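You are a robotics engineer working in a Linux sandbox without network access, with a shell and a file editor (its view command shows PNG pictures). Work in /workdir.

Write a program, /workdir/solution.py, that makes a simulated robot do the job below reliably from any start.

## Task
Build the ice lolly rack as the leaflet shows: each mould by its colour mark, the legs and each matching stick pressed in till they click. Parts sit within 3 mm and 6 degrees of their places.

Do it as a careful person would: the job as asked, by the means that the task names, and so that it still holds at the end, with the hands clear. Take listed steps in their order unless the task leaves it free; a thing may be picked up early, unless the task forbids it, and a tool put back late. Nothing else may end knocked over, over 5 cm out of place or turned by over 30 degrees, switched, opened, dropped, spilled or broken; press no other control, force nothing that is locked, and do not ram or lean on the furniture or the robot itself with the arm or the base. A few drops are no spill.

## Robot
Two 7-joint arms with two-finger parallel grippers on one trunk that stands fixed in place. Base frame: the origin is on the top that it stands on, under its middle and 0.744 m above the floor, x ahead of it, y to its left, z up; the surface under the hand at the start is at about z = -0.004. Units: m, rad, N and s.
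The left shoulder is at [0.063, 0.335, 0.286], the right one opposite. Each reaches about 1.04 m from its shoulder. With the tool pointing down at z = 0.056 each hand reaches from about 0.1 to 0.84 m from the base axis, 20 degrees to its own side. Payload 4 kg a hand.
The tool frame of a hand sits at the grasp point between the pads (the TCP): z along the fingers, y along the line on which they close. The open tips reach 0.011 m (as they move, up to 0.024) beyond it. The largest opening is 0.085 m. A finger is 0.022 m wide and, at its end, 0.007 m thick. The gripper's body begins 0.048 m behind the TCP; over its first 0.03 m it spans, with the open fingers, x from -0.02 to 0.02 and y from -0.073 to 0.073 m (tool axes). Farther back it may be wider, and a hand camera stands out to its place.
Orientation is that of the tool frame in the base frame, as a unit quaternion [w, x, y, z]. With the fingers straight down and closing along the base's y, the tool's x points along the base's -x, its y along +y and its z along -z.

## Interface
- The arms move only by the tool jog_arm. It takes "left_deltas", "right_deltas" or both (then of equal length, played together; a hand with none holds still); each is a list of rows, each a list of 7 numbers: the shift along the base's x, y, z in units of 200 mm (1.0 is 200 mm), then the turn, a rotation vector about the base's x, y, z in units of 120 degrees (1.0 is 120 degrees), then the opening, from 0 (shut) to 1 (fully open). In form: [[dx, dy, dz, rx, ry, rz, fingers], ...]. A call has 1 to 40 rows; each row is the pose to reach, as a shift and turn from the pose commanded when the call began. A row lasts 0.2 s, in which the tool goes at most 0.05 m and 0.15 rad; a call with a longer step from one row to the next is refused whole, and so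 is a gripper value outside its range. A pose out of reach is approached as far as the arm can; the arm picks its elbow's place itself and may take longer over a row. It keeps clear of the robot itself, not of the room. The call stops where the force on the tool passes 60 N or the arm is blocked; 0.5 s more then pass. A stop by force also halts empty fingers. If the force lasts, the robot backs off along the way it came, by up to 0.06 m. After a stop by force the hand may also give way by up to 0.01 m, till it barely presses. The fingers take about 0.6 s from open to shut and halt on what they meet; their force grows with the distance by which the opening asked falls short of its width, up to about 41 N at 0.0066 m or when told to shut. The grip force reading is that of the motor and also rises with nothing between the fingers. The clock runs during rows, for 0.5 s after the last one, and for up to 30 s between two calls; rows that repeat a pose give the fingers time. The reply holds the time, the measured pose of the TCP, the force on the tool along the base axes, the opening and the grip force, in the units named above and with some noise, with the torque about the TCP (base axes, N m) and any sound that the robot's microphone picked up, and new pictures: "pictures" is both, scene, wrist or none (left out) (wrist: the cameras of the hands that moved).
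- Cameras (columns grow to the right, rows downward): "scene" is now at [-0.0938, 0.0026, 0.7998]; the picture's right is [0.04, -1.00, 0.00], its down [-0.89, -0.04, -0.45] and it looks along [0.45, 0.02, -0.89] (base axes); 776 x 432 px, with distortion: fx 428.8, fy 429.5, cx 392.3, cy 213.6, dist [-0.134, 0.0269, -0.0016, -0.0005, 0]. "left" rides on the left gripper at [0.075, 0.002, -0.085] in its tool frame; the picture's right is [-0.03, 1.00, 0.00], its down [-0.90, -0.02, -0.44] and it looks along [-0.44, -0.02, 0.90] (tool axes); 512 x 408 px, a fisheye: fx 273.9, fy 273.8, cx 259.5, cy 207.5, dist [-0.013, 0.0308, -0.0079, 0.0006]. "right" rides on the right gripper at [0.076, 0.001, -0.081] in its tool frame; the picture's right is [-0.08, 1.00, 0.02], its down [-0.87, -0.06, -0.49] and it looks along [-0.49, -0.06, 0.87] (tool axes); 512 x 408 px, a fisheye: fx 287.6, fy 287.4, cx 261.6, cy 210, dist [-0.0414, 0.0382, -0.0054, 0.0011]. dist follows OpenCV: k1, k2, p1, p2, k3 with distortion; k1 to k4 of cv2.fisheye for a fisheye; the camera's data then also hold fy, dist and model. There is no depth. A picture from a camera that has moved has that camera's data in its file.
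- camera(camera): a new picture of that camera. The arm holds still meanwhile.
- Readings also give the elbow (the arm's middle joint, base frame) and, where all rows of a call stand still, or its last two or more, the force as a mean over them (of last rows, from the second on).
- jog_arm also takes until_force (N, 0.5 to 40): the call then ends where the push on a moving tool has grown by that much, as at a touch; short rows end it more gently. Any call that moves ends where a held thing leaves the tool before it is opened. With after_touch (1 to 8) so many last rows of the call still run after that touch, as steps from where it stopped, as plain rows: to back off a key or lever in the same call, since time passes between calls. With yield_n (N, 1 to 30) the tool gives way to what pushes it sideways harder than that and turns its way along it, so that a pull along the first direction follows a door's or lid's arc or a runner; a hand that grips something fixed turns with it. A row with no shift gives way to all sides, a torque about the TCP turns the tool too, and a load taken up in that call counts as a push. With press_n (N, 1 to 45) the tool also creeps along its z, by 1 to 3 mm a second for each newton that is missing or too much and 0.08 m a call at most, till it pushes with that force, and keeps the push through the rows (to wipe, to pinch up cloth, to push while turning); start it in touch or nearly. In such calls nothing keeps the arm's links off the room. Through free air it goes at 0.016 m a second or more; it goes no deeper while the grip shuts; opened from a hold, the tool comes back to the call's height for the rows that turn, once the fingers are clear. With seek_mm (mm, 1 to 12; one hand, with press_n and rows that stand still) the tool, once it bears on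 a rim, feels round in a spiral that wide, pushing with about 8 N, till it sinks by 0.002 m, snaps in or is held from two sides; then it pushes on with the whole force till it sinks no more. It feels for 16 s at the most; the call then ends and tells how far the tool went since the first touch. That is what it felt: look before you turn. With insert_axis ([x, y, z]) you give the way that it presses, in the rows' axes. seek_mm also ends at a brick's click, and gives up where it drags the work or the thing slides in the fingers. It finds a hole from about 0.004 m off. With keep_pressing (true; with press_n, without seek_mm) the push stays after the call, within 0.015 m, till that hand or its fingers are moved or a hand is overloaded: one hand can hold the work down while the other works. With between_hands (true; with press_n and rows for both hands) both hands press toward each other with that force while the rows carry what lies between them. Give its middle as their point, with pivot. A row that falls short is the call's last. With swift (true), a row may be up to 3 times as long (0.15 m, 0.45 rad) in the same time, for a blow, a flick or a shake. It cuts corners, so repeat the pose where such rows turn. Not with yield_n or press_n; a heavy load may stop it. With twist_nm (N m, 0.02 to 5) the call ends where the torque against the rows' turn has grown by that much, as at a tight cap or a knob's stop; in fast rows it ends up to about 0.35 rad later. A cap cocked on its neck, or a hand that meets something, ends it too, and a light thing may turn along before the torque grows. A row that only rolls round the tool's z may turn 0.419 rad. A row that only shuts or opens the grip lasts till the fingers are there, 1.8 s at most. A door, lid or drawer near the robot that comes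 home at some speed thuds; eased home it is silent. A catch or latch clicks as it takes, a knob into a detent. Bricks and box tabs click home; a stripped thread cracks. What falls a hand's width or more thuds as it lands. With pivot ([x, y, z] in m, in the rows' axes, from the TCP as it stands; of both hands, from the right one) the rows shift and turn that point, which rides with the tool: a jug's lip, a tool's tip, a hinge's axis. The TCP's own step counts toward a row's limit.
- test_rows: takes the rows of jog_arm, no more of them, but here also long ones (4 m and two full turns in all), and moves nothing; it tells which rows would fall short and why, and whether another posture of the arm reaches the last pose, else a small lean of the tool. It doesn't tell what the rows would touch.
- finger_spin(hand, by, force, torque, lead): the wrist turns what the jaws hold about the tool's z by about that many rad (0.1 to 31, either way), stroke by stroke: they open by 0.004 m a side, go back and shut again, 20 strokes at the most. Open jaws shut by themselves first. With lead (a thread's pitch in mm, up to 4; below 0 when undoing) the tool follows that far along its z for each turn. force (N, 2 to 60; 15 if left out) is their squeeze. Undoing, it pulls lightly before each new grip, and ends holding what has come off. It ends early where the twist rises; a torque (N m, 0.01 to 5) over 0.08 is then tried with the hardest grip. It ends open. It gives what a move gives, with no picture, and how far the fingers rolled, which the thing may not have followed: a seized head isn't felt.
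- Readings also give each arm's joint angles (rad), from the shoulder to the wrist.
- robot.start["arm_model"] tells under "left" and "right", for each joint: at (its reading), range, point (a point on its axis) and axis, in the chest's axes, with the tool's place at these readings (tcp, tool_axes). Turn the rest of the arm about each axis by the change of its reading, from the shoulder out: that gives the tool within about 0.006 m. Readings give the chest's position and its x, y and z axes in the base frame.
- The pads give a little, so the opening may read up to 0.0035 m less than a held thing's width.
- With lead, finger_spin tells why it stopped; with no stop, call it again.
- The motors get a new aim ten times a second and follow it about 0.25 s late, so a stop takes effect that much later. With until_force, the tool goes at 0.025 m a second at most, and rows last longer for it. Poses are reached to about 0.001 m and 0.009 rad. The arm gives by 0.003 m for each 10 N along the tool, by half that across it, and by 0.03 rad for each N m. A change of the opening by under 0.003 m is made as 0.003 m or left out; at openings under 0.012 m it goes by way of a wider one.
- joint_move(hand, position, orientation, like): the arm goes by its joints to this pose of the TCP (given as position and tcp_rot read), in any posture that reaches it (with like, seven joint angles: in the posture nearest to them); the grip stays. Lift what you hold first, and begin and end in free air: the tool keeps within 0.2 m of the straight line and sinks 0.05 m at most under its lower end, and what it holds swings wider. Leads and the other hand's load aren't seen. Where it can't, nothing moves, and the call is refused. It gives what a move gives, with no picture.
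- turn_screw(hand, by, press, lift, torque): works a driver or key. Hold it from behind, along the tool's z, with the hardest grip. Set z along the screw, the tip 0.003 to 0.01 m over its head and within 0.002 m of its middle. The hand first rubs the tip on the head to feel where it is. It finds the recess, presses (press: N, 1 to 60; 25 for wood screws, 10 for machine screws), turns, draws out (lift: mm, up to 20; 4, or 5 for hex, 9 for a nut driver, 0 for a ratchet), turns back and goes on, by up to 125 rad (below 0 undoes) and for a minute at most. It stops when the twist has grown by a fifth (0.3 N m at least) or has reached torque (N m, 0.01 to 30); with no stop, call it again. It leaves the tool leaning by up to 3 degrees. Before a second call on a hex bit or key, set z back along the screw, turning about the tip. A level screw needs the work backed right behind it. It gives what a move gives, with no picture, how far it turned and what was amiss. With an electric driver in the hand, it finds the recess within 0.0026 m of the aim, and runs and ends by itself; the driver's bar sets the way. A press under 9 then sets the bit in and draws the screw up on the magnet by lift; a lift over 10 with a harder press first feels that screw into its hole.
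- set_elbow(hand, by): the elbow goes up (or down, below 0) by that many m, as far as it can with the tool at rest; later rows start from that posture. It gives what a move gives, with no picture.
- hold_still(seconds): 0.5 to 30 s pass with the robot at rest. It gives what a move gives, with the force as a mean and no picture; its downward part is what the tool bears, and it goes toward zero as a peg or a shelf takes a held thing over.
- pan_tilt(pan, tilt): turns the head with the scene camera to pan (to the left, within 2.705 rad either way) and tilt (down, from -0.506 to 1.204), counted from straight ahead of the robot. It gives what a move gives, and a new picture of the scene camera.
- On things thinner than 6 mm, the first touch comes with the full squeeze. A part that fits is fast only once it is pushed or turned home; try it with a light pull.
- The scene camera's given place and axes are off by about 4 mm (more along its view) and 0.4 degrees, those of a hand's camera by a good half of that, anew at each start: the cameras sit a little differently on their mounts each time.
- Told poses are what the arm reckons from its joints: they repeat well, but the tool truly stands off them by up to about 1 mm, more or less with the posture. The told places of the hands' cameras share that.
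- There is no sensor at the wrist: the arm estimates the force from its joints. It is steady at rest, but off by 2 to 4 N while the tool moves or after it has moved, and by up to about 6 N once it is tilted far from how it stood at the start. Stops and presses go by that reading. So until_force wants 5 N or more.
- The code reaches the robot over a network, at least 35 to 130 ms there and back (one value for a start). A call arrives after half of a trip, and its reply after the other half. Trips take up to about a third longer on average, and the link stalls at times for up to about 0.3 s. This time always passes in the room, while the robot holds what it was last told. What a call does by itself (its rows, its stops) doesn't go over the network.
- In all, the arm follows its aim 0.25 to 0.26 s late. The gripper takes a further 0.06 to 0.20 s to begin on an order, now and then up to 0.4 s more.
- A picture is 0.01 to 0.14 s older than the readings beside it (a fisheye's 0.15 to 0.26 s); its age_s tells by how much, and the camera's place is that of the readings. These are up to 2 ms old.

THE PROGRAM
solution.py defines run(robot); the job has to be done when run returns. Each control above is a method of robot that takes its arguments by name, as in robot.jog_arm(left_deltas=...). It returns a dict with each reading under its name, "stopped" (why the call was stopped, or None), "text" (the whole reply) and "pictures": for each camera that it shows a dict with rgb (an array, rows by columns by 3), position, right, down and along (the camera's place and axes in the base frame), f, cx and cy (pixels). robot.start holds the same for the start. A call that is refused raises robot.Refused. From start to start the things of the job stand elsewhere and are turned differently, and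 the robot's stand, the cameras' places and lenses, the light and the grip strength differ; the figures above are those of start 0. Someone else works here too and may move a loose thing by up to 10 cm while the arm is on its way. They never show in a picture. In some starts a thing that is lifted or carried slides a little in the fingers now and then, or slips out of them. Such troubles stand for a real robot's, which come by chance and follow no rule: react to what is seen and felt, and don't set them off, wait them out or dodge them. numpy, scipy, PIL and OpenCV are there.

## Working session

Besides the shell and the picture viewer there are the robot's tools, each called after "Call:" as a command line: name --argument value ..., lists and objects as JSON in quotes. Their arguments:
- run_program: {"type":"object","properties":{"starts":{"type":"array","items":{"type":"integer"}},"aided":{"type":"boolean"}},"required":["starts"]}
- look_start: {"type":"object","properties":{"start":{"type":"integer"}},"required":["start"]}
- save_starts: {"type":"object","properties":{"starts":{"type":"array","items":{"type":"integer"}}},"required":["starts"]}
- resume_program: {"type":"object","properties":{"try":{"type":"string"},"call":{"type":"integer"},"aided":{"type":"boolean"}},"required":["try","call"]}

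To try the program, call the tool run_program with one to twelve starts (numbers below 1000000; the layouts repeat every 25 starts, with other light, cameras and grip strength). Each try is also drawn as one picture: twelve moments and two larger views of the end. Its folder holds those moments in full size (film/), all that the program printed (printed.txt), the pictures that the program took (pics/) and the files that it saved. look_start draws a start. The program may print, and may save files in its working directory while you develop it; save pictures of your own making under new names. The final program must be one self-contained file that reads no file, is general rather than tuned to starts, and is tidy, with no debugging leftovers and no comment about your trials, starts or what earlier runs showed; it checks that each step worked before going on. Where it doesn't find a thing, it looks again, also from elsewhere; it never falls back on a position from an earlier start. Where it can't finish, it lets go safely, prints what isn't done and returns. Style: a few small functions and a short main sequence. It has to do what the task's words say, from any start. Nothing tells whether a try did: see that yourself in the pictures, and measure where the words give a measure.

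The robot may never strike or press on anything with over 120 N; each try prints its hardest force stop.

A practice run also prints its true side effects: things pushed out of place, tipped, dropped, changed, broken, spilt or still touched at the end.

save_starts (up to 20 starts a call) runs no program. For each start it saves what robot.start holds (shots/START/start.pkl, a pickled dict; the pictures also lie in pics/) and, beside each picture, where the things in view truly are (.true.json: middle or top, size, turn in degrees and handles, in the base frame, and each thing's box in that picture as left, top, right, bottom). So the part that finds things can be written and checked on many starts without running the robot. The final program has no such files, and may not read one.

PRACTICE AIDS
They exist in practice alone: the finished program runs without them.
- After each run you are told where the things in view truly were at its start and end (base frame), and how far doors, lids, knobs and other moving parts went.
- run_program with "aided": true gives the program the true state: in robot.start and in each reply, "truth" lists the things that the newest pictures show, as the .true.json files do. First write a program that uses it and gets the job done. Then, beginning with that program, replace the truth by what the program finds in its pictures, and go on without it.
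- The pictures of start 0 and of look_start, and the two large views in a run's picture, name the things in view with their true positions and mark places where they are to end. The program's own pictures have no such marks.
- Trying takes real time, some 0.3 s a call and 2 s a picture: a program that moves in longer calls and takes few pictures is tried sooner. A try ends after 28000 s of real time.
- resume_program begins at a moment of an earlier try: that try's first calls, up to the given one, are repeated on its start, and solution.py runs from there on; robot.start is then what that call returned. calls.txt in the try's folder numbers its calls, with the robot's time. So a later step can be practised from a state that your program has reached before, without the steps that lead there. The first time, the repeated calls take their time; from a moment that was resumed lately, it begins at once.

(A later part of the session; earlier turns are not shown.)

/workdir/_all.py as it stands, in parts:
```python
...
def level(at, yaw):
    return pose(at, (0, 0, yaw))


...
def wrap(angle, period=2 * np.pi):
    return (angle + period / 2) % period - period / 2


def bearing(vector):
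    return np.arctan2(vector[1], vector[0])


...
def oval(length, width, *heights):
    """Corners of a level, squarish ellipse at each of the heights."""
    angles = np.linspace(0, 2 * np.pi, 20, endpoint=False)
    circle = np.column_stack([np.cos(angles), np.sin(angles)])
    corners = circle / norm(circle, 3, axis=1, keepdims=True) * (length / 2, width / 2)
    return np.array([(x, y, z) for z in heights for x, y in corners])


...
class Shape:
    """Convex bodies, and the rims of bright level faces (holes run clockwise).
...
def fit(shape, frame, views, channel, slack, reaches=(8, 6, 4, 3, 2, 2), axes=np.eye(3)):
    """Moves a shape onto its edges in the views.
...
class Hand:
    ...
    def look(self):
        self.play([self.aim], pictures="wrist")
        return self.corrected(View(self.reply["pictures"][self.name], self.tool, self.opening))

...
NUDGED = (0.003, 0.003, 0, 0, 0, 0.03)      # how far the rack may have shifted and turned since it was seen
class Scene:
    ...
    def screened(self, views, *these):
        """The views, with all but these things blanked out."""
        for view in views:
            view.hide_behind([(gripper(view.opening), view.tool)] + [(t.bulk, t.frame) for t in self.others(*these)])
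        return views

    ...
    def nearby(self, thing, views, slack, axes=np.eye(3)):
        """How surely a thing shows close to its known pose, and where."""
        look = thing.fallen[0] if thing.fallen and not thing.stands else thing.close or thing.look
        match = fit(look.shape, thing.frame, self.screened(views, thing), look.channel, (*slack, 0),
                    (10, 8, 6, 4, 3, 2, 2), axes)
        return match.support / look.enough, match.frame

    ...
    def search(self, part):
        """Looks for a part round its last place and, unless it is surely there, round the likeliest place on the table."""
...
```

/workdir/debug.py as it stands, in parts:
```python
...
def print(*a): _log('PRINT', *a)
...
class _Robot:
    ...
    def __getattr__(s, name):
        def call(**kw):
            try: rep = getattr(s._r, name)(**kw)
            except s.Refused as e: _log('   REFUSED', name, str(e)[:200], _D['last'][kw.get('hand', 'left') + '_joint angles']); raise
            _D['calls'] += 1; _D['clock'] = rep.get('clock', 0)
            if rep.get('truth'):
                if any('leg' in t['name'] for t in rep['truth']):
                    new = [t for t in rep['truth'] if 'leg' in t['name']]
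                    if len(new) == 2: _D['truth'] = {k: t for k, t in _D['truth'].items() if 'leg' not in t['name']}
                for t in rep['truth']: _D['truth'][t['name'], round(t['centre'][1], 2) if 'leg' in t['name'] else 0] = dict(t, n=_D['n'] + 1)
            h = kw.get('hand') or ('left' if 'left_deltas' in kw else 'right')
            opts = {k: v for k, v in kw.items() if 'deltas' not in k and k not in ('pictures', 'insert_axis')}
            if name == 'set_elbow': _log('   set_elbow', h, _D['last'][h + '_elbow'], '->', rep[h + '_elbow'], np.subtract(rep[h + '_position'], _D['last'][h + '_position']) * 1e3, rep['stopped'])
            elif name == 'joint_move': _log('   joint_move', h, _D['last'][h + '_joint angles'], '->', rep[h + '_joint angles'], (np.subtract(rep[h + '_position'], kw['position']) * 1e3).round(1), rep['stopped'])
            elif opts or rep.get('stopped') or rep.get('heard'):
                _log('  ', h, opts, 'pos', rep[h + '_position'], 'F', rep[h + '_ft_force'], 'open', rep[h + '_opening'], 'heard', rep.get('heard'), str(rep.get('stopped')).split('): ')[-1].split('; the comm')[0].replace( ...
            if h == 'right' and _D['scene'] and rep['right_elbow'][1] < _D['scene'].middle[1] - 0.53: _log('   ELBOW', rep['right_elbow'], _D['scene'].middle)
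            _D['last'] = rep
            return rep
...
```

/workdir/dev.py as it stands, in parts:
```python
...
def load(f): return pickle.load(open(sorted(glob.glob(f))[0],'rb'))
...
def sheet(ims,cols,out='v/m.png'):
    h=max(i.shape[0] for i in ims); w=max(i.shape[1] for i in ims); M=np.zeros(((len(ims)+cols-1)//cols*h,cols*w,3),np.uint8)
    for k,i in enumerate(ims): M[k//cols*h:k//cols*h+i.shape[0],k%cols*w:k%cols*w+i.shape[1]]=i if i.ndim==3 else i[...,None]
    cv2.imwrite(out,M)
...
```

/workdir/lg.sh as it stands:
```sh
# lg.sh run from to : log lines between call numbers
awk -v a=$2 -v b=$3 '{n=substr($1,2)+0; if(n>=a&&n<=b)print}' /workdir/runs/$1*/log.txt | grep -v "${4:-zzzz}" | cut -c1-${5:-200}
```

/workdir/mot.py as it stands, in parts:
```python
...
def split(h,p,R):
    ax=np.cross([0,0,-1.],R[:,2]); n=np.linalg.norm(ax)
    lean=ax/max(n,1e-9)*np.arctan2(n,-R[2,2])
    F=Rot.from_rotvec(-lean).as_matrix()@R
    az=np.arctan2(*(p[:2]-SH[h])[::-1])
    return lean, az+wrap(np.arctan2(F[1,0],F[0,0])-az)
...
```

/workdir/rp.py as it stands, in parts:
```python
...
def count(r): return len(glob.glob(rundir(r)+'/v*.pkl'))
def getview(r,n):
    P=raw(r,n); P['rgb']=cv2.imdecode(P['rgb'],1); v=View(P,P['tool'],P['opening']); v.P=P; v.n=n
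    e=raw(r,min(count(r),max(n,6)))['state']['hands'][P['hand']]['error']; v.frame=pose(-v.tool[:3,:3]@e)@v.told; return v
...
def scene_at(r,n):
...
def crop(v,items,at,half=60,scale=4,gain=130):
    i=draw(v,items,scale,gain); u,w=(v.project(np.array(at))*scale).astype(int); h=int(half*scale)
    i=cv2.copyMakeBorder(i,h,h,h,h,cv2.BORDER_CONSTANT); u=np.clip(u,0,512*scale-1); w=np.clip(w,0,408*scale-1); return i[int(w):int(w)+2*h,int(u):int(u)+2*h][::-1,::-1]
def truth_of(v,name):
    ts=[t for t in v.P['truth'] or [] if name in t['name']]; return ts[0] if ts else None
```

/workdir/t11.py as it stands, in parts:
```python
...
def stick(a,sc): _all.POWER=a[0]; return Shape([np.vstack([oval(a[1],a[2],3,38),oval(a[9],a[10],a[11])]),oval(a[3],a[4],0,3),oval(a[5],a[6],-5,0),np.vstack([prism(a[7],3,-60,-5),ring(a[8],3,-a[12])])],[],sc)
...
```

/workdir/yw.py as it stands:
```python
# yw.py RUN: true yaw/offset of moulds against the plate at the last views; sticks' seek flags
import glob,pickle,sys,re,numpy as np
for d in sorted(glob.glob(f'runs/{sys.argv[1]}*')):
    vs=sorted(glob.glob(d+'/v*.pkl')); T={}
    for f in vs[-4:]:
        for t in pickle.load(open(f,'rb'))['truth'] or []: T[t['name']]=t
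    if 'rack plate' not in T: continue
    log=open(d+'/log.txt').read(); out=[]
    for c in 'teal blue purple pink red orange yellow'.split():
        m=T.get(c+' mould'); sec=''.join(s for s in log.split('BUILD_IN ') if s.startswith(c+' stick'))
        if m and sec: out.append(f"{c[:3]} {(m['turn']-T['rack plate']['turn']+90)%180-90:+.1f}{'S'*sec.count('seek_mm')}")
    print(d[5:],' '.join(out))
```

```bash
cd /workdir && sed -i "s/\['turn'\]/['yaw']/g; s/:+.1f/:+.0f/" yw.py; for r in 025 027 028 031 032 034; do python yw.py $r; done; python - <<'E'
import pickle,glob
last={}
for f in sorted(glob.glob('runs/034_start816/v*.pkl'))[30:]:
    P=pickle.load(open(f,'rb'))
    for t in P['truth'] or []:
        if t['name'] in ('orange mould','blue mould','rack plate','purple mould','orange stick'):
            k=(t['centre'],t['yaw'],t['tilt'])
            if last.get(t['name'])!=k: print(f[-8:-4],P['call'],t['name'],k); last[t['name']]=k
E
```

```text
025_start114 tea +1 blu +0 pur +0S pin +1 red +0 ora +0S yel +0
025_start200 tea +0 blu +0S pur +0 pin +1 red +0 ora +0 yel +0
025_start201 tea +0 blu +0 pur +0 pin +0S red +0 ora +0 yel +0
025_start206 tea +0S blu +0 pur +0 pin +0S red +1 ora +0 yel +0S
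025_start207 tea -1 blu -1 pur -1 pin +0 red +0 ora -1 yel -1
025_start208 tea +0 blu +0S pur +0 pin +0 red +0 ora +0S yel -1
025_start215 tea +0 blu +0 pur +0S pin +0 red +0S ora +0 yel +1
025_start217 tea +0S blu +0S pur +0S pin +0 red +0 ora +1S yel +0
025_start219 
025_start220 tea +0 blu -1 pur -1 pin +0S red +0 ora +0S yel +0
025_start222 tea +0 blu +0 pur -3 pin -2S
025_start224 
027_start202 tea +0 blu +0 pur +0 pin +0 red +0 ora +0 yel -1
027_start203 tea +0 blu -1 pur -2SS pin -1 red +0 ora +0 yel +0
027_start204 tea -1 blu +0 pur +0 pin +0 red +0S ora +0 yel +0
027_start205 tea +0 blu +1 pur +0 pin +0 red +0 ora +0 yel +0
027_start209 tea +0 blu +0S pur +0S pin +0 red -1 ora +0 yel +0
027_start210 tea +1 blu +0 pur +0 pin +1 red +0 ora +0 yel +0
027_start211 tea +0 blu +0 pur +1 pin +0 red +0 ora +0 yel +0
027_start212 tea +0 blu +0 pur +0 pin +0 red +0 ora +0 yel +0
027_start213 tea +0S blu +0 pur +0 pin +0 red +0 ora +0 yel -1S
027_start219 tea +0 blu +0 pur +0 pin +0 red +0 ora +0 yel +0
027_start220 tea +0 blu +1 pur +0 pin -1S red +0 ora +0 yel +0
027_start224 tea -1 blu +0 pur -1 pin -1 red +0 ora +0 yel -1
028_start301 tea +0 blu +0 pur +0 pin +1 red +0 ora +0 yel +0
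028_start306 tea +0 blu +0 pur +0S pin +0 red +0 ora +0 yel +0S
028_start308 
028_start314 tea +0 blu +1 pur +0 pin +1 red +1 ora +0 yel +0
028_start315 
028_start316 tea +0 blu +1 pur +0 pin -1S red +0 ora +0 yel +0
028_start317 tea +0 blu +0 pur +0 pin +0 red -1 ora +0 yel +0
028_start318 tea +0 blu +0 pur +0 pin +0 red +0 ora +0 yel +0
028_start321 tea +1 blu +1 pur +0S pin +1 red +0 ora +1 yel +0S
028_start322 tea +0 blu +0 pur +0 pin +0 red +0 ora +0 yel +0
028_start323 tea +0 blu +1 pur +0 pin +0 red +0 ora +0 yel -1
031_start600 tea +0SSSS blu +0 pur +1S pin +0
031_start601 tea +1 blu +0 pur +0 pin +0
031_start602 
031_start605 tea +0SS blu +0 pur +0 pin +0
031_start608 tea +1 blu +0 pur +0 pin +0
031_start610 tea -1 blu +0 pur +0 pin +2S
031_start613 
031_start614 tea +0 pur +0 pin +0
031_start617 tea +1 blu +0 pur +0S pin +0
031_start619 tea +1 blu +1S pur +0S pin +0
031_start621 tea +0S blu +0S pur +1 pin +0
031_start623 tea +0 blu +0 pur +0 pin +0
032_start700 tea +0 blu +0S pur +0 pin +0 red +1 ora +1 yel +0S
032_start704 tea +1 blu +2 pur +1 pin +2S red +0S ora +1 yel +0
032_start707 tea +1 blu +0S pur +0 pin +1 red +1 ora +0 yel +0
032_start708 tea +0 blu +0S pur +0 pin +0 red +0 ora +0 yel +0
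032_start713 tea -1 blu -1 pur -1 pin -1 red -1 ora +0SS yel +0S
032_start714 tea +0 blu +0 pur +0S pin +1 red +0 ora +0 yel +0
032_start715 
032_start719 tea +0 blu +0 pur +0 pin +0 red +0 ora +0S yel +0
032_start720 
032_start722 tea +0 blu +0 pur +0 pin +1SS red +0S ora +0 yel +0
032_start723 tea +0 blu +0 pur +1 pin +0 red +0 ora +0 yel +0
032_start724 tea +0 blu +0 pur +0 pin +0 red +0S ora -1 yel +1S
034_start715 tea +0 blu +0 pur +0S pin +0 red +0 ora +0 yel +0S
034_start720 tea +0 blu +0 pur +0 pin +0 red +1 ora +1 yel +0
034_start801 tea -1 blu -2 pur -1 pin +0 red -1 ora -1 yel +0S
034_start802 tea +0 blu +0 pur +0 pin +0 red +0 ora +0 yel -1
034_start803 tea +0S blu +0 pur +0 pin +0 red +0 ora +0 yel +0
034_start805 tea +0 blu +0 pur +0 pin +0 red -1S ora -1 yel +0
034_start806 tea +0 blu +0 pur +0 pin +0 red +0 ora +0 yel +0
034_start809 tea +0 blu +0S pur +0 pin +1 red +0 ora +1 yel +1S
034_start810 tea +0 blu -1 pur +0 pin -1 red +0 ora +0 yel +0
034_start811 tea +0SS blu +0 pur +0S pin +0 red +0 ora +0 yel +0
034_start812 
034_start816 tea +0 blu +0 pur +0 pin +0 red +0 ora +0 yel +0
v031 251 rack plate ([0.157, -0.078, 0.015], -87.0, 7)
v031 251 orange mould ([0.365, -0.078, 0.045], -92.0, 0)
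v031 251 blue mould ([0.486, -0.208, 0.04], -170.0, 0)
v031 251 purple mould ([0.363, -0.133, 0.045], 81.0, 0)
v031 251 orange stick ([0.483, 0.289, 0.011], -141.0, 106)
v034 272 rack plate ([0.337, 0.092, 0.157], -78.0, 0)
v034 272 orange mould ([0.367, -0.078, 0.045], -92.0, 0)
v034 272 blue mould ([0.489, -0.208, 0.04], -175.0, 0)
v034 272 purple mould ([0.366, -0.133, 0.045], 81.0, 0)
v035 282 rack plate ([0.354, 0.129, 0.093], -76.0, 0)
v042 334 blue mould ([0.347, 0.176, 0.165], 104.0, 0)
v043 342 blue mould ([0.382, 0.161, 0.057], 104.0, 0)
v046 361 purple mould ([0.359, 0.129, 0.161], 104.0, 1)
v047 369 purple mould ([0.393, 0.114, 0.057], 104.0, 0)
v058 444 orange mould ([0.282, 0.16, 0.165], -76.0, 0)
v059 452 orange mould ([0.317, 0.145, 0.057], -76.0, 0)
v071 542 rack plate ([0.354, 0.13, 0.093], -76.0, 0)
v071 542 purple mould ([0.393, 0.115, 0.057], 104.0, 0)
v080 647 blue mould ([0.381, 0.161, 0.057], 104.0, 0)
v093 824 orange stick ([0.254, 0.674, 0.011], -25.0, 106)
v098 868 orange stick ([0.442, -0.189, 0.381], 125.0, 15)
v099 887 orange stick ([0.282, 0.159, 0.186], 106.0, 0)
v100 905 orange mould ([0.316, 0.145, 0.057], -76.0, 0)
v100 905 orange stick ([0.317, 0.145, 0.094], 105.0, 1)
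```

```bash
cd /workdir && sh lg.sh 034_start816 1017 1040 "recognise" 220; python - <<'E'
import pickle,glob
for f in sorted(glob.glob('runs/034_start816/v*.pkl'))[-4:]:
    P=pickle.load(open(f,'rb'))
    print(f[-8:-4],P['call'],[(t['name'][:8],t['centre'],t['yaw'],t['tilt']) for t in P['truth'] if t['name'] in ('orange mould','blue mould','rack plate','orange stick')])
E
tail -12 runs/034_start816/calls.txt; ls runs/034_start816/film
```

```text
[1017 2117]   grasped green stick 0.0095 expected 0.0096
[1019 2120] LINE_UP left
[1022 2125]   view 111 left (305.7,66.9,228.7 yaw 13.4 tilt 179.6)
[1022 2125]   fit line_up green stick sup 0.68 seen 27 moved [-0.3  0.1 -4.4] [-0.3  1.   0. ] err [-0.5  0.2  0.9] dyaw -0.6 truetilt 0 age 0
[1022 2125]   fit line_up green mould sup 0.83 seen 48 moved [-0.9 -0.3  0. ] [0.  0.  0.4] err [-0.3  0.6  0.4] dyaw 0.0 truetilt 0 age 0
[1024 2129]    left {'until_force': 8} pos [0.3387, 0.0517, 0.1845] F [0.2, -0.7, -1.7] open 0.0095 heard None None
[1025 2131]    left {'until_force': 6} pos [0.3393, 0.0511, 0.1781] F [-0.4, -0.6, -3.2] open 0.0095 heard None TOUCH
[1026 2136]    left {'until_force': 6} pos [0.3393, 0.0515, 0.1491] F [0.6, -0.3, -0.6] open 0.0095 heard None TOUCH
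[1026 2136]   feel left 18.4
[1027 2154]    left {'press_n': 10, 'seek_mm': 5} pos [0.3378, 0.0504, 0.1463] F [-3.7, -1.8, 6.2] open 0.0095 heard None None
[1028 2156]    left {'press_n': 18} pos [0.3389, 0.0499, 0.1438] F [-5.3, -0.1, 17.8] open 0.0095 heard snap None
[1029 2159]    left {'press_n': 1} pos [0.3389, 0.0503, 0.1438] F [-0.7, -2.9, 0.3] open 0.0095 heard None None
[1032 2163] END
v108 991 [('rack pla', [0.354, 0.13, 0.093], -76.0, 0), ('orange m', [0.316, 0.145, 0.057], -76.0, 0), ('blue mou', [0.381, 0.161, 0.057], 104.0, 0), ('orange s', [0.317, 0.145, 0.094], 105.0, 1)]
v109 1007 [('rack pla', [0.354, 0.13, 0.093], -76.0, 0), ('orange m', [0.316, 0.145, 0.057], -76.0, 0), ('blue mou', [0.381, 0.161, 0.057], 104.0, 0), ('orange s', [0.317, 0.145, 0.094], 105.0, 1)]
v110 1012 [('rack pla', [0.354, 0.13, 0.093], -76.0, 0), ('orange m', [0.316, 0.145, 0.057], -76.0, 0), ('blue mou', [0.381, 0.161, 0.057], 104.0, 0), ('orange s', [0.317, 0.145, 0.094], 105.0, 1)]
v111 1022 [('rack pla', [0.354, 0.13, 0.093], -76.0, 0), ('orange m', [0.316, 0.145, 0.057], -76.0, 0), ('blue mou', [0.381, 0.161, 0.057], 104.0, 0), ('orange s', [0.317, 0.145, 0.094], 105.0, 1)]
1021 2124.5 s jog_arm
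1022 2125.3 s jog_arm
1023 2126.4 s jog_arm
1024 2129.2 s jog_arm
1025 2131.4 s jog_arm
1026 2136.3 s jog_arm
1027 2153.5 s jog_arm
1028 2156.1 s jog_arm
1029 2158.6 s jog_arm
1030 2160.2 s jog_arm
1031 2161.4 s jog_arm
1032 2162.8 s jog_arm
00_0s.png
01_60s.png
02_109s.png
03_211s.png
04_327s.png
05_519s.png
06_756s.png
07_935s.png
08_1155s.png
09_1503s.png
10_1851s.png
11_2163s.png
```

View /workdir/runs/034_start816/film.png

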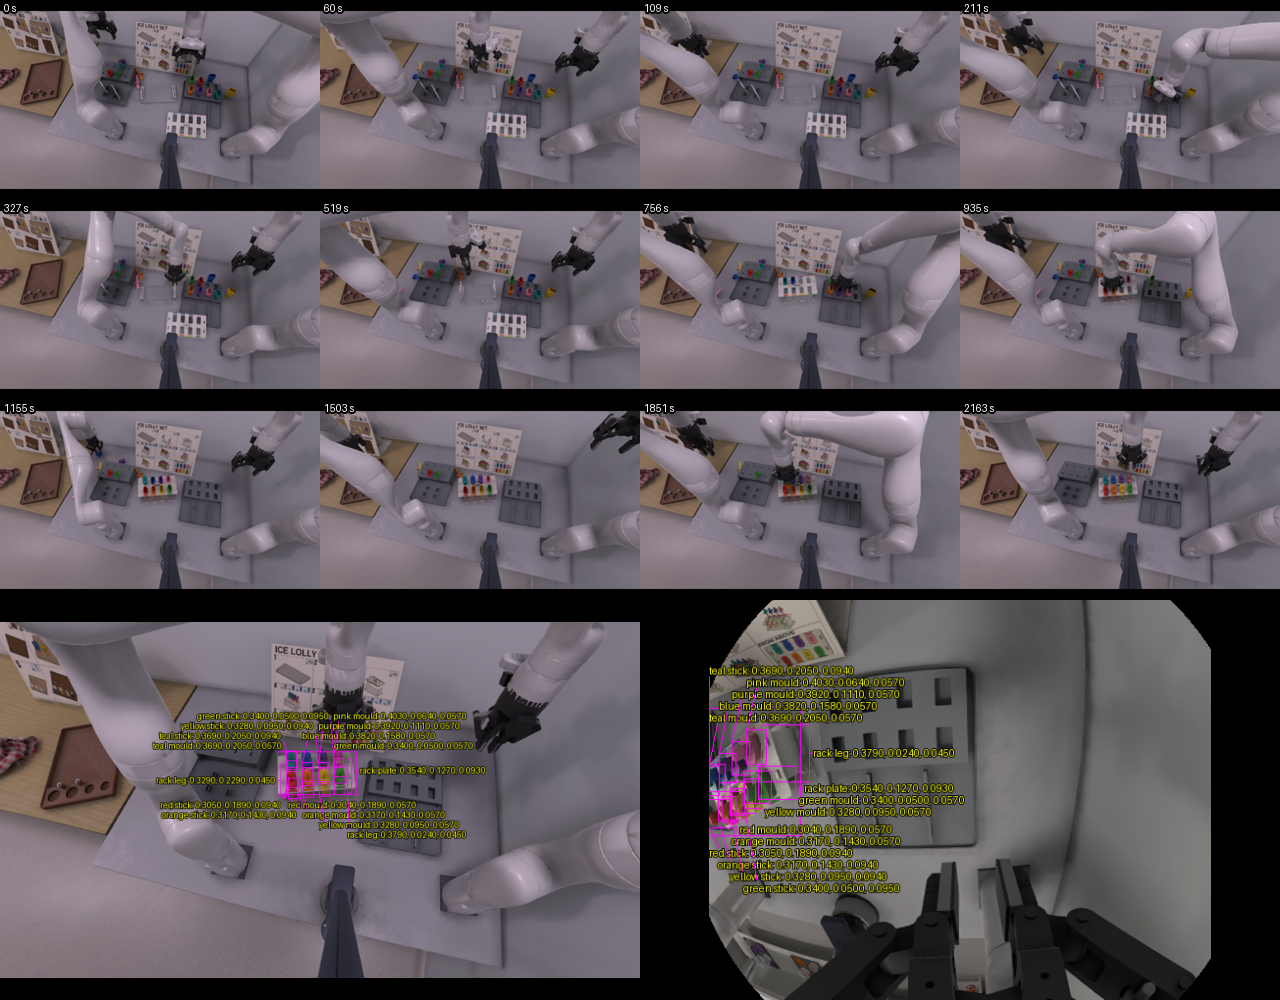

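```bash
cd /workdir; python - <<'E'
import glob,re
for d in sorted(glob.glob('runs/02[78]_*')+glob.glob('runs/03[24]_*')):
    try: log=open(d+'/log.txt').read()
    except: continue
    for sec in log.split('LINE_UP')[1:]:
        sec=sec.split('BUILD_IN')[0]
        m=re.search(r'fit line_up (\w+) stick.*',sec)
        if not m or 'seek_mm' not in sec: continue
        rows=re.findall(r"\[(\d+) (\d+)\] +(\w+) (\{.*?\}) pos \[(.*?)\] F .* heard (\w+) (.*)",sec)
        rows=[(int(r[1]),r[3],[float(x)*1e3 for x in r[4].split(',')],r[5],r[6]) for r in rows]
        left=float(re.search(r'feel left ([\d.]+)',sec)[1])-12
        k=[i for i,r in enumerate(rows) if 'seek' in r[1]][0]; z0=rows[k-1][2][2]-left
        print(d[5:],m[1][:3],'touches',[round(r[2][2]-z0) for r in rows[:k] if 'TOUCH' in r[4]],'seek',rows[k][0]-rows[k-1][0],'s',[round(a-b,1) for a,b in zip(rows[k][2],rows[k-1][2])],[r[3][0] for r in rows[k:]])
E
```

```text
027_start203 pur touches [9] seek 18 s [5.5, -1.2, -14.4] ['N', 'N', 'N', 'N', 'N']
027_start203 pur touches [-4] seek 12 s [-4.1, -5.2, -0.8] ['s', 'N']
027_start203 gre touches [9] seek 11 s [2.7, 7.3, -14.1] ['N', 'N', 'N', 'N', 'N']
027_start204 red touches [-7] seek 17 s [-2.5, -2.7, -2.0] ['N', 'N', 's', 'N']
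027_start209 blu touches [-4] seek 1 s [-0.2, -0.3, -0.7] ['s', 'N']
027_start209 pur touches [-9] seek 2 s [0.6, -1.0, -0.3] ['s', 'N']
027_start213 tea touches [-3] seek 16 s [0.5, 0.3, -2.0] ['s', 'N']
027_start213 yel touches [-1] seek 17 s [1.0, -4.1, -2.0] ['N', 's', 'N']
027_start219 gre touches [-2] seek 2 s [0.3, -0.2, -6.6] ['s', 'N']
027_start220 pin touches [5] seek 13 s [-1.4, -3.0, -4.1] ['s', 'N']
027_start224 gre touches [3] seek 3 s [1.6, -0.3, -11.2] ['s', 'N']
028_start306 pur touches [0, 0] seek 8 s [0.7, -0.7, -1.1] ['s', 'N']
028_start306 yel touches [30, 1] seek 17 s [1.0, -4.8, -1.9] ['N', 's', 'N']
028_start316 pin touches [0, 0] seek 6 s [0.9, -3.1, 0.0] ['s', 'N']
028_start321 pur touches [17, 17] seek 4 s [0.5, 0.3, -7.9] ['N', 'N', 's', 'N']
032_start700 blu touches [0, 0] seek 17 s [1.3, -2.4, -1.3] ['N', 'N', 's', 'N']
032_start700 yel touches [18, 18] seek 4 s [1.1, -2.1, -13.7] ['N', 'N', 'N', 's', 'N']
032_start704 pin touches [6, 6] seek 17 s [0.0, -1.5, -4.2] ['N', 'N', 's', 'N']
032_start704 red touches [11, 11] seek 17 s [1.5, -3.4, -7.7] ['N', 'N', 's', 'N']
032_start707 blu touches [3, 3] seek 17 s [2.0, -2.4, -2.1] ['N', 'N', 's', 'N']
032_start708 blu touches [17, 17] seek 19 s [0.6, -3.3, -17.0] ['N', 's', 'N']
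032_start713 ora touches [8, 8] seek 6 s [3.5, 1.9, -5.8] ['N', 'N', 'N', 'N', 'N']
032_start713 yel touches [8, 8] seek 17 s [2.9, 0.3, -2.1] ['N', 's', 'N']
032_start714 pur touches [2, 2] seek 17 s [-3.4, -3.7, -1.6] ['N', 'N', 's', 'N']
032_start719 ora touches [1, 0] seek 14 s [-0.3, 1.9, -2.1] ['s', 'N']
032_start722 pin touches [17, 17] seek 7 s [3.6, 1.0, -12.3] ['N', 'N', 'N', 'N', 'N']
032_start722 pin touches [4, 4] seek 7 s [-4.1, -2.7, -0.4] ['s', 'N']
032_start722 red touches [2, 2] seek 17 s [0.7, -4.5, -2.2] ['N', 's', 'N']
032_start724 red touches [0, 0] seek 7 s [-3.9, 1.5, -0.7] ['s', 'N']
032_start724 yel touches [-1, -1] seek 11 s [-4.6, -0.4, -1.4] ['s', 'N']
034_start715 pur touches [8, 8] seek 17 s [-1.5, 1.8, -8.9] ['s', 'N']
034_start715 yel touches [12, 12] seek 6 s [3.2, -2.5, -5.1] ['s', 'N']
034_start801 yel touches [9, 9] seek 17 s [-2.5, 0.9, -1.9] ['N', 's', 'N']
034_start803 tea touches [4, 4] seek 17 s [2.0, -3.6, -1.4] ['s', 'N']
034_start805 red touches [17, 17] seek 2 s [0.7, -1.2, -5.8] ['N', 'N', 's', 'N']
034_start806 gre touches [14, 14] seek 4 s [-0.3, -0.5, -13.4] ['s', 'N']
034_start809 blu touches [17, 17] seek 14 s [-6.3, 0.5, -4.2] ['s', 'N']
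034_start809 yel touches [16, 16] seek 6 s [3.6, -3.7, -5.6] ['s', 'N']
034_start811 tea touches [15, 15] seek 7 s [3.2, -2.6, -12.5] ['N', 'N', 'N', 'N', 'N']
034_start811 tea touches [3, 3] seek 6 s [-3.4, 0.6, 0.0] ['s', 'N']
034_start811 pur touches [26, 18] seek 3 s [-0.4, -0.6, -6.3] ['N', 's', 'N']
034_start816 gre touches [35, 6] seek 18 s [-1.5, -1.1, -2.8] ['N', 's', 'N']
```

```bash
cd /workdir && sh lg.sh 034_start812 205 322 "SHORT\|joint_move\|view \|fit refresh\|recognise [^l]" 200 | head -40; grep -c . runs/034_start812/log.txt; sh lg.sh 034_start812 60 140 "SHORT\|joint_move\|view \|fit refresh\|recognise [^l]\|grip [^l]" 200 | head -30
```

```text
[205 437] BUILD_IN leg
[205 437]   grip leg left (231.7,499.0,84.5 yaw 94.5 tilt 180.0) w 6.1 cost 0.13 crowd 0.00 out [0. 0.] 0 seat at [  0.   0. -27.] 0.1s
[214 453]   fit inspect leg sup 0.75 seen 92 moved [-0.5  0.3 -0.5] [0.  0.  0.2] err [ 0.2  0.3 -0.5] dyaw 0.7 truetilt 0 age 0
[214 453]   grip leg left (231.2,499.3,84.1 yaw 94.7 tilt 180.0) w 6.1 cost 0.13 crowd 0.00 out [0. 0.] 0 seat at [ -0.   0. -27.] 0.1s
[217 461]    left {'until_force': 8} pos [0.2315, 0.4989, 0.1021] F [-0.8, 1.2, 1.1] open 0.0159 heard None None
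[218 465]    left {'until_force': 6} pos [0.231, 0.4992, 0.0839] F [0.6, 0.6, 2.1] open 0.0159 heard None None
[218 465]   feel left 0.3
[219 467]   grasped leg 0.0059 expected 0.0061
[220 468]    left {} pos [0.231, 0.4988, 0.1541] F [0.5, 0.7, -0.5] open 0.0 heard None the held thing left the tool
[220 468] PRINT the leg slipped out of the fingers; trying again
[236 496]    right {'seconds': 0.5} pos [0.3298, -0.2806, 0.3299] F [1.2, 0.0, -0.8] open 0.0853 heard None None
[236 496]   recognise leg  sup 0.17 seen 92 (201.0,532.9,88.4 yaw 85.9 tilt 0.0) err [-75.   31.9  32.5] dyaw 2.9 truetilt 89 age -1 0.2s
[236 496]   recognise leg FALLEN sup 0.87 seen 224 (314.7,494.7,17.9 yaw 79.8 tilt 89.0) err [ 1.4  0.2 -0.8] dyaw -3.2 truetilt 89 age -1 1.6s
[236 496]   recognise leg FALLEN sup 0.29 seen 218 (211.0,447.2,9.1 yaw -86.8 tilt 166.1) err [-68.9 -45.6  27.9] dyaw 10.2 truetilt 89 age -1 1.3s
[236 496]   recognise leg FALLEN sup 0.28 seen 233 (256.9,528.8,101.3 yaw 76.2 tilt 16.0) err [-22.4  17.8  46.9] dyaw -6.8 truetilt 89 age -1 1.6s
[237 501]    right {'seconds': 0.5} pos [0.3298, -0.2806, 0.3299] F [1.2, 0.1, -1.0] open 0.0853 heard None None
[237 501]   recognise leg  sup 0.21 seen 92 (152.4,385.0,83.6 yaw 0.1 tilt 0.0) err [-123.6 -116.    27.6] dyaw 7.1 truetilt 89 age -1 0.2s
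[237 501]   recognise leg FALLEN sup 0.87 seen 224 (314.7,494.7,17.9 yaw 79.8 tilt 89.0) err [ 1.4  0.2 -0.8] dyaw -3.2 truetilt 89 age -1 1.6s
[237 501]   recognise leg FALLEN sup 0.36 seen 201 (327.9,565.8,69.6 yaw -131.6 tilt 84.4) err [15.  72.7 47.9] dyaw -34.6 truetilt 89 age -1 1.5s
[237 501]   recognise leg FALLEN sup 0.23 seen 162 (408.3,576.3,80.3 yaw 141.0 tilt 74.2) err [96.  78.7 52. ] dyaw -32.0 truetilt 89 age -1 2.6s
[237 501] BUILD_IN leg
[237 501]   grip leg NONE
[254 539]    right {'seconds': 0.5} pos [0.3298, -0.2806, 0.3299] F [1.2, -0.1, -1.0] open 0.0853 heard None None
[254 539]   recognise leg  sup 0.22 seen 92 (348.3,490.2,87.7 yaw -2.8 tilt 0.0) err [ 72.3 -10.8  31.8] dyaw 4.2 truetilt 89 age -1 0.2s
[254 539]   recognise leg FALLEN sup 0.90 seen 226 (314.1,493.8,18.9 yaw 79.6 tilt 88.4) err [ 0.8 -0.7 -0.2] dyaw -3.4 truetilt 89 age -1 1.3s
[254 539]   recognise leg FALLEN sup 0.24 seen 208 (310.3,485.8,93.9 yaw 13.0 tilt 13.2) err [ 31.2 -23.3  39. ] dyaw 20.0 truetilt 89 age -1 1.1s
[254 539]   recognise leg FALLEN sup 0.27 seen 231 (282.4,523.4,98.4 yaw 74.6 tilt 16.5) err [ 4.8 11.7 44. ] dyaw -8.4 truetilt 89 age -1 1.6s
[255 544]    right {'seconds': 0.5} pos [0.3298, -0.2806, 0.3299] F [1.3, 0.0, -1.0] open 0.0853 heard None None
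[255 544]   recognise leg  sup 0.32 seen 92 (480.3,340.1,100.2 yaw -4.7 tilt 0.0) err [ 204.3 -160.9   44.3] dyaw 2.3 truetilt 89 age -1 0.2s
[255 544]   recognise leg FALLEN sup 0.90 seen 226 (314.1,493.8,18.9 yaw 79.5 tilt 88.4) err [ 0.8 -0.7 -0.1] dyaw -3.5 truetilt 89 age -1 1.5s
[255 544]   recognise leg FALLEN sup 0.34 seen 190 (368.4,585.2,107.3 yaw 174.2 tilt 17.3) err [103.4  81.3  53.1] dyaw 1.2 truetilt 89 age -1 1.3s
[255 544]   recognise leg FALLEN sup 0.39 seen 167 (489.1,338.7,92.5 yaw -4.5 tilt 6.5) err [ 209.2 -163.9   36.8] dyaw 2.5 truetilt 89 age -1 2.5s
[255 544]   grip leg NONE
[300 626] REFRESH
[301 628]    right {'seconds': 0.5} pos [0.204, -0.1416, 0.209] F [1.5, -0.2, -0.4] open 0.0853 heard None None
[301 628]   recognise leaflet  sup 0.70 seen 179 (504.6,125.8,-2.3 yaw 0.6 tilt 60.0)  1.3s
[302 630]    right {'seconds': 0.5} pos [0.204, -0.1416, 0.209] F [1.4, -0.3, -0.4] open 0.0853 heard None None
[303 633]    right {'seconds': 0.5} pos [0.204, -0.1416, 0.209] F [1.4, -0.5, -0.4] open 0.0853 heard None None
[304 635]    right {'seconds': 0.5} pos [0.204, -0.1416, 0.209] F [1.5, -0.3, -0.4] open 0.0853 heard None None
[305 639]    right {'seconds': 0.5} pos [0.204, -0.1416, 0.209] F [1.3, -0.1, -0.5] open 0.0853 heard None None
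1009
[82 145] base 1.0112521052866745 (310.0,119.1,14.5 yaw -88.4 tilt 0.0) table -0.005706466436712413
[83 161]    right {'seconds': 0.5} pos [0.2071, -0.1348, 0.2101] F [1.0, 0.0, 0.8] open 0.0853 heard None None
[84 165]    right {'seconds': 0.5} pos [0.2071, -0.1348, 0.2101] F [1.0, 0.2, 0.7] open 0.0853 heard None None
[85 169]    right {'seconds': 0.5} pos [0.2071, -0.1348, 0.2101] F [1.1, 0.0, 0.7] open 0.0853 heard None None
[86 176]    right {'seconds': 0.5} pos [0.2071, -0.1348, 0.2101] F [1.0, 0.1, 0.8] open 0.0853 heard None None
[86 176]   recognise leg  sup 0.72 seen 92 (231.7,499.0,87.9 yaw -85.5 tilt 0.0) err [ 0.7  0.  -0. ] dyaw 0.5 truetilt 0 age -1 2.6s
[87 178]    right {'seconds': 0.5} pos [0.2071, -0.1348, 0.2101] F [1.1, 0.0, 0.8] open 0.0853 heard None None
[87 178]   recognise leg  sup 0.67 seen 92 (231.4,412.3,87.4 yaw -6.7 tilt 0.0) err [ 0.4 -1.7 -0.5] dyaw 0.3 truetilt 0 age -1 2.6s
[88 180]    right {'seconds': 0.5} pos [0.2071, -0.1348, 0.2101] F [1.1, 0.1, 0.8] open 0.0853 heard None None
[89 182]    right {'seconds': 0.5} pos [0.2071, -0.1348, 0.2101] F [0.9, 0.1, 0.7] open 0.0853 heard None None
[90 185]    right {'seconds': 0.5} pos [0.2071, -0.1348, 0.2101] F [0.9, 0.0, 0.7] open 0.0853 heard None None
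[91 187]    right {'seconds': 0.5} pos [0.2071, -0.1348, 0.2101] F [0.8, 0.2, 0.7] open 0.0853 heard None None
[92 190]    right {'seconds': 0.5} pos [0.2071, -0.1348, 0.2101] F [1.0, 0.0, 0.6] open 0.0853 heard None None
[93 192]    right {'seconds': 0.5} pos [0.2071, -0.1348, 0.2101] F [1.1, -0.1, 0.6] open 0.0853 heard None None
[94 194]    right {'seconds': 0.5} pos [0.2071, -0.1348, 0.2101] F [1.0, 0.0, 0.6] open 0.0853 heard None None
[95 197]    right {'seconds': 0.5} pos [0.2071, -0.1348, 0.2101] F [1.0, 0.0, 0.6] open 0.0853 heard None None
[96 199]    right {'seconds': 0.5} pos [0.2071, -0.1348, 0.2101] F [1.0, 0.1, 0.7] open 0.0853 heard None None
[97 202]    right {'seconds': 0.5} pos [0.2071, -0.1348, 0.2101] F [0.9, 0.0, 0.6] open 0.0853 heard None None
[98 204]    right {'seconds': 0.5} pos [0.2071, -0.1348, 0.2101] F [1.0, 0.0, 0.7] open 0.0853 heard None None
[99 207]    right {'seconds': 0.5} pos [0.2071, -0.1348, 0.2101] F [1.0, 0.1, 0.6] open 0.0853 heard None None
[100 209]    right {'seconds': 0.5} pos [0.2071, -0.1348, 0.2101] F [0.8, 0.0, 0.7] open 0.0853 heard None None
[101 212]    right {'seconds': 0.5} pos [0.2071, -0.1348, 0.2101] F [0.9, 0.0, 0.7] open 0.0853 heard None None
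[102 215]    right {'seconds': 0.5} pos [0.2071, -0.1348, 0.2101] F [0.8, 0.0, 0.7] open 0.0853 heard None None
[103 218]    right {'seconds': 0.5} pos [0.2071, -0.1348, 0.2101] F [0.9, 0.1, 0.8] open 0.0853 heard None None
[104 222]    right {'seconds': 0.5} pos [0.2071, -0.1348, 0.2101] F [0.9, 0.0, 0.8] open 0.0853 heard None None
[105 225]    right {'seconds': 0.5} pos [0.2071, -0.1348, 0.2101] F [0.9, 0.0, 0.8] open 0.0853 heard None None
[106 227]    right {'seconds': 0.5} pos [0.2071, -0.1348, 0.2101] F [0.8, 0.1, 0.6] open 0.0853 heard None None
[107 230]    right {'seconds': 0.5} pos [0.2071, -0.1348, 0.2101] F [0.9, 0.0, 0.8] open 0.0853 heard None None
[108 232]    right {'seconds': 0.5} pos [0.2071, -0.1348, 0.2101] F [0.9, 0.0, 0.8] open 0.0853 heard None None
[109 234]    right {'seconds': 0.5} pos [0.2071, -0.1348, 0.2101] F [0.7, 0.2, 0.6] open 0.0853 heard None None
```

```bash
cd /workdir && sed -i "s/^            if name == 'set_elbow': _log/            if name == 'hold_still': pass\n            elif name == 'set_elbow': _log/" debug.py && sed -i "/'seconds': 0.5/d" runs/034_*/log.txt && grep " view " runs/034_start812/log.txt | sed -n 27,31p; cat > t56.py <<'E'
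from rp import *
r='034_start812'; sc=scene_at(r,33); leg=sc.legs[1]
ims=[crop(getview(r,n),[(leg.bulk,leg.frame)] if n==28 else [],(0.276,0.5,0.018),90,2.4) for n in (28,29,30)]
sheet(ims,3)
E
python t56.py
```

```text
[214 453]   view 27 left (234.4,501.7,209.3 yaw 94.5 tilt 179.8)
[225 478]   view 28 left (271.5,452.2,209.4 yaw -66.7 tilt 179.7)
[230 486]   view 29 left (271.5,542.8,209.4 yaw 47.6 tilt 180.0)
[235 495]   view 30 left (187.5,539.2,209.3 yaw 162.4 tilt 179.7)
[243 522]   view 31 left (330.7,436.9,209.4 yaw -74.6 tilt 179.9)
```

View /workdir/v/m.png

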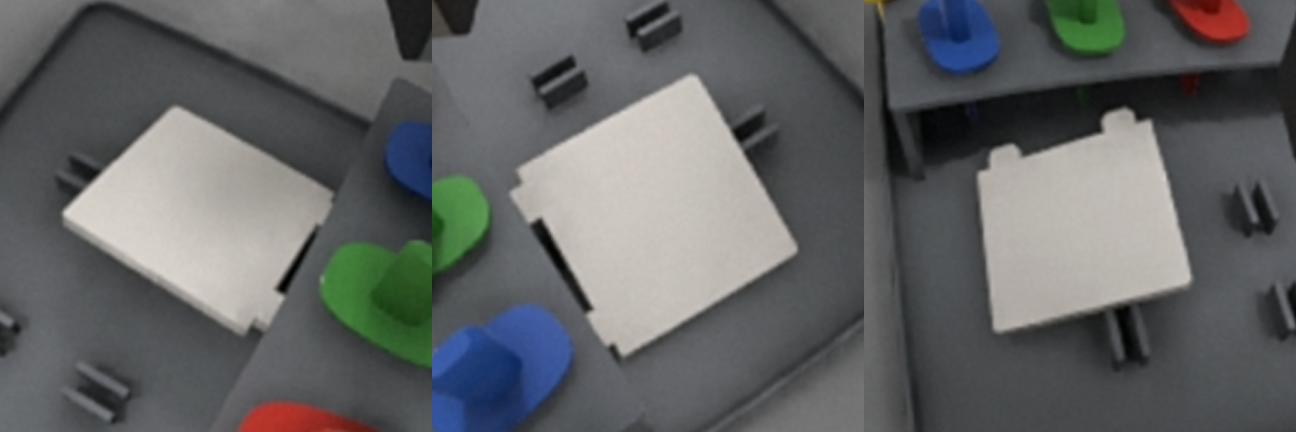

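```bash
cd /workdir; cat > t57.py <<'E'
from rp import *
for r in sorted(glob.glob('runs/034_*')):
    r=r[5:]; n=count(r); sc=scene_at(r,n); v=getview(r,n)
    if not sc.plate.built: continue
    out=[]
    s,F=sc.nearby(sc.plate,[v],NUDGED); t=truth_of(v,'plate'); out.append(f"plate {s:.1f} {wrap(np.degrees(bearing(F[:,0]))-t['yaw'],90):+.1f} |")
    for st in sc.sticks[:7]:
        t=truth_of(v,st.name.replace('stick','mould')); F0=st.frame; o=''
        for off in (0,0.12):
            st.frame=F0@level((0,0,0),off)
            s,F=sc.nearby(st,[v],(0.002,0.002,0,0,0,0.15)); o+=f"{wrap(np.degrees(bearing(F[:,0]))-t['yaw'],90):+.0f}"
        st.frame=F0; out.append(f"{s:.1f}:{o}")
    print(r,*out)
E
python t57.py
```

```text
034_start715 plate 1.9 +0.1 | 3.4:+1+1 2.4:-0+0 2.7:-1-0 3.1:-0+0 3.0:+1+2 2.9:+1+1 3.3:-4-4
034_start720 plate 2.0 +0.4 | 3.3:+1+1 2.6:+3+3 2.7:-3-3 3.3:-0-0 2.4:+1+5 2.0:-17-14 2.5:+1+1
034_start801 plate 1.9 -0.5 | 3.4:+1+1 2.5:+0+1 3.0:-0+0 3.0:-1-1 2.7:+1+2 2.3:+3+4 2.8:-3-3
034_start802 plate 2.0 +0.0 | 3.4:+1+2 2.5:-5-1 3.3:-1-1 3.1:-1-1 2.5:+5+7 2.5:+5+6 2.7:-2-1
034_start803 plate 1.9 +0.2 | 3.2:+3+4 2.3:-1-0 2.4:+1+1 3.1:-1-1 2.7:+3+4 2.5:+2+4 3.6:-1-1
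034_start805 plate 2.0 -0.5 | 3.1:+0+1 2.3:-2-0 3.3:+1+1 3.2:-1-1 2.9:+3+4 2.5:+2+3 3.4:-2-2
034_start806 plate 1.9 +0.1 | 2.8:+3+4 2.4:-2-1 3.4:-0+0 3.1:+1+1 2.8:+1+2 2.2:+1+2 3.7:-2-2
034_start809 plate 1.9 +0.0 | 3.0:+1+1 2.4:-0+0 3.3:-0+0 3.3:-1-0 2.8:+3+4 2.5:+1+2 3.4:-3-2
034_start810 plate 1.9 -0.2 | 2.6:+1+1 2.6:-6-5 3.5:+1+1 3.4:-2-1 2.1:+4+5 2.5:-1+0 3.3:-0-0
034_start811 plate 1.9 -0.4 | 2.4:+3+3 2.2:-4-4 3.2:-0-0 2.8:-1-0 2.9:+1+2 2.3:+4+5 3.5:-1-1
034_start816 plate 2.0 -0.1 | 2.9:+0+1 2.9:-1-0 3.4:+1+1 2.9:+0+1 2.1:+5+5 2.2:+4+6 3.3:-1-1
```

```bash
cd /workdir && cat > t57.py <<'E'
from rp import *
E=[]
for r in sorted(glob.glob('runs/034_*')):
    r=r[5:]; n=count(r); sc=scene_at(r,n); v=getview(r,n)
    if not sc.plate.built: continue
    out=[]; shape=Shape(sc.size,[oval(22,10.4,3,43),oval(56,32,0,3),oval(48,26,-18,0),oval(54,32,-21,-18)])
    for st in sc.sticks[:7]:
        t=truth_of(v,st.name.replace('stick','mould')); o=''
        for off in (0,0.12):
            m=fit(shape,st.frame@level((0,0,0),off),sc.screened([v],st,st.anchor),st.look.channel,(0.002,0.002,0.001,0,0,0.15,0)); e=wrap(np.degrees(bearing(m.frame[:,0]))-t['yaw'],90); o+=f"{e:+.0f}"; E.append(e)
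        out.append(f"{m.support:.1f}:{o}")
    print(r,*out)
print(np.std(E))
E
python t57.py
```

```text
034_start715 0.8:-0-0 0.7:+1+1 0.7:-1-1 0.7:+0+0 0.8:+2+3 0.8:+1+2 0.7:-1-0
034_start720 0.8:+3+3 0.8:+2+2 0.7:+1+1 0.7:-2-2 0.6:+2+5 0.7:+1+3 0.6:+2+2
034_start801 0.7:+0+1 0.7:+1+1 0.7:-1-1 0.7:-1-1 0.6:+4+5 0.6:+1+1 0.8:+1+1
034_start802 0.7:+1+1 0.6:+0+0 0.7:-1-1 0.7:-1-0 0.7:+5+7 0.7:+1+1 0.7:+3+3
034_start803 0.7:+2+2 0.8:+1+1 0.7:-1-1 0.7:-1-0 0.7:+5+6 0.7:+1+1 0.8:+1+2
034_start805 0.7:-2-1 0.6:+1+1 0.8:-0+0 0.7:-1-1 0.7:+6+7 0.7:+1+2 0.7:+0+1
034_start806 0.6:+2+3 0.6:-0+0 0.8:-1-1 0.7:+2+2 0.7:+5+5 0.7:-1-1 0.8:+1+1
034_start809 0.7:-1-0 0.7:-0-0 0.7:-1-1 0.7:+0+0 0.7:+5+6 0.8:+1+2 0.8:-0-0
034_start810 0.7:+1+1 0.6:+1+1 0.8:-1-1 0.8:+1+1 0.6:+1+1 0.6:+0+1 0.7:-0-0
034_start811 0.6:+2+2 0.6:+1+1 0.7:-1-1 0.7:+1+1 0.8:+2+3 0.7:+1+1 0.7:+1+1
034_start816 0.7:-2-1 0.7:+1+1 0.7:-1-0 0.6:+1+1 0.6:+5+7 0.7:+0+1 0.7:+2+2
1.8742349531618987
```

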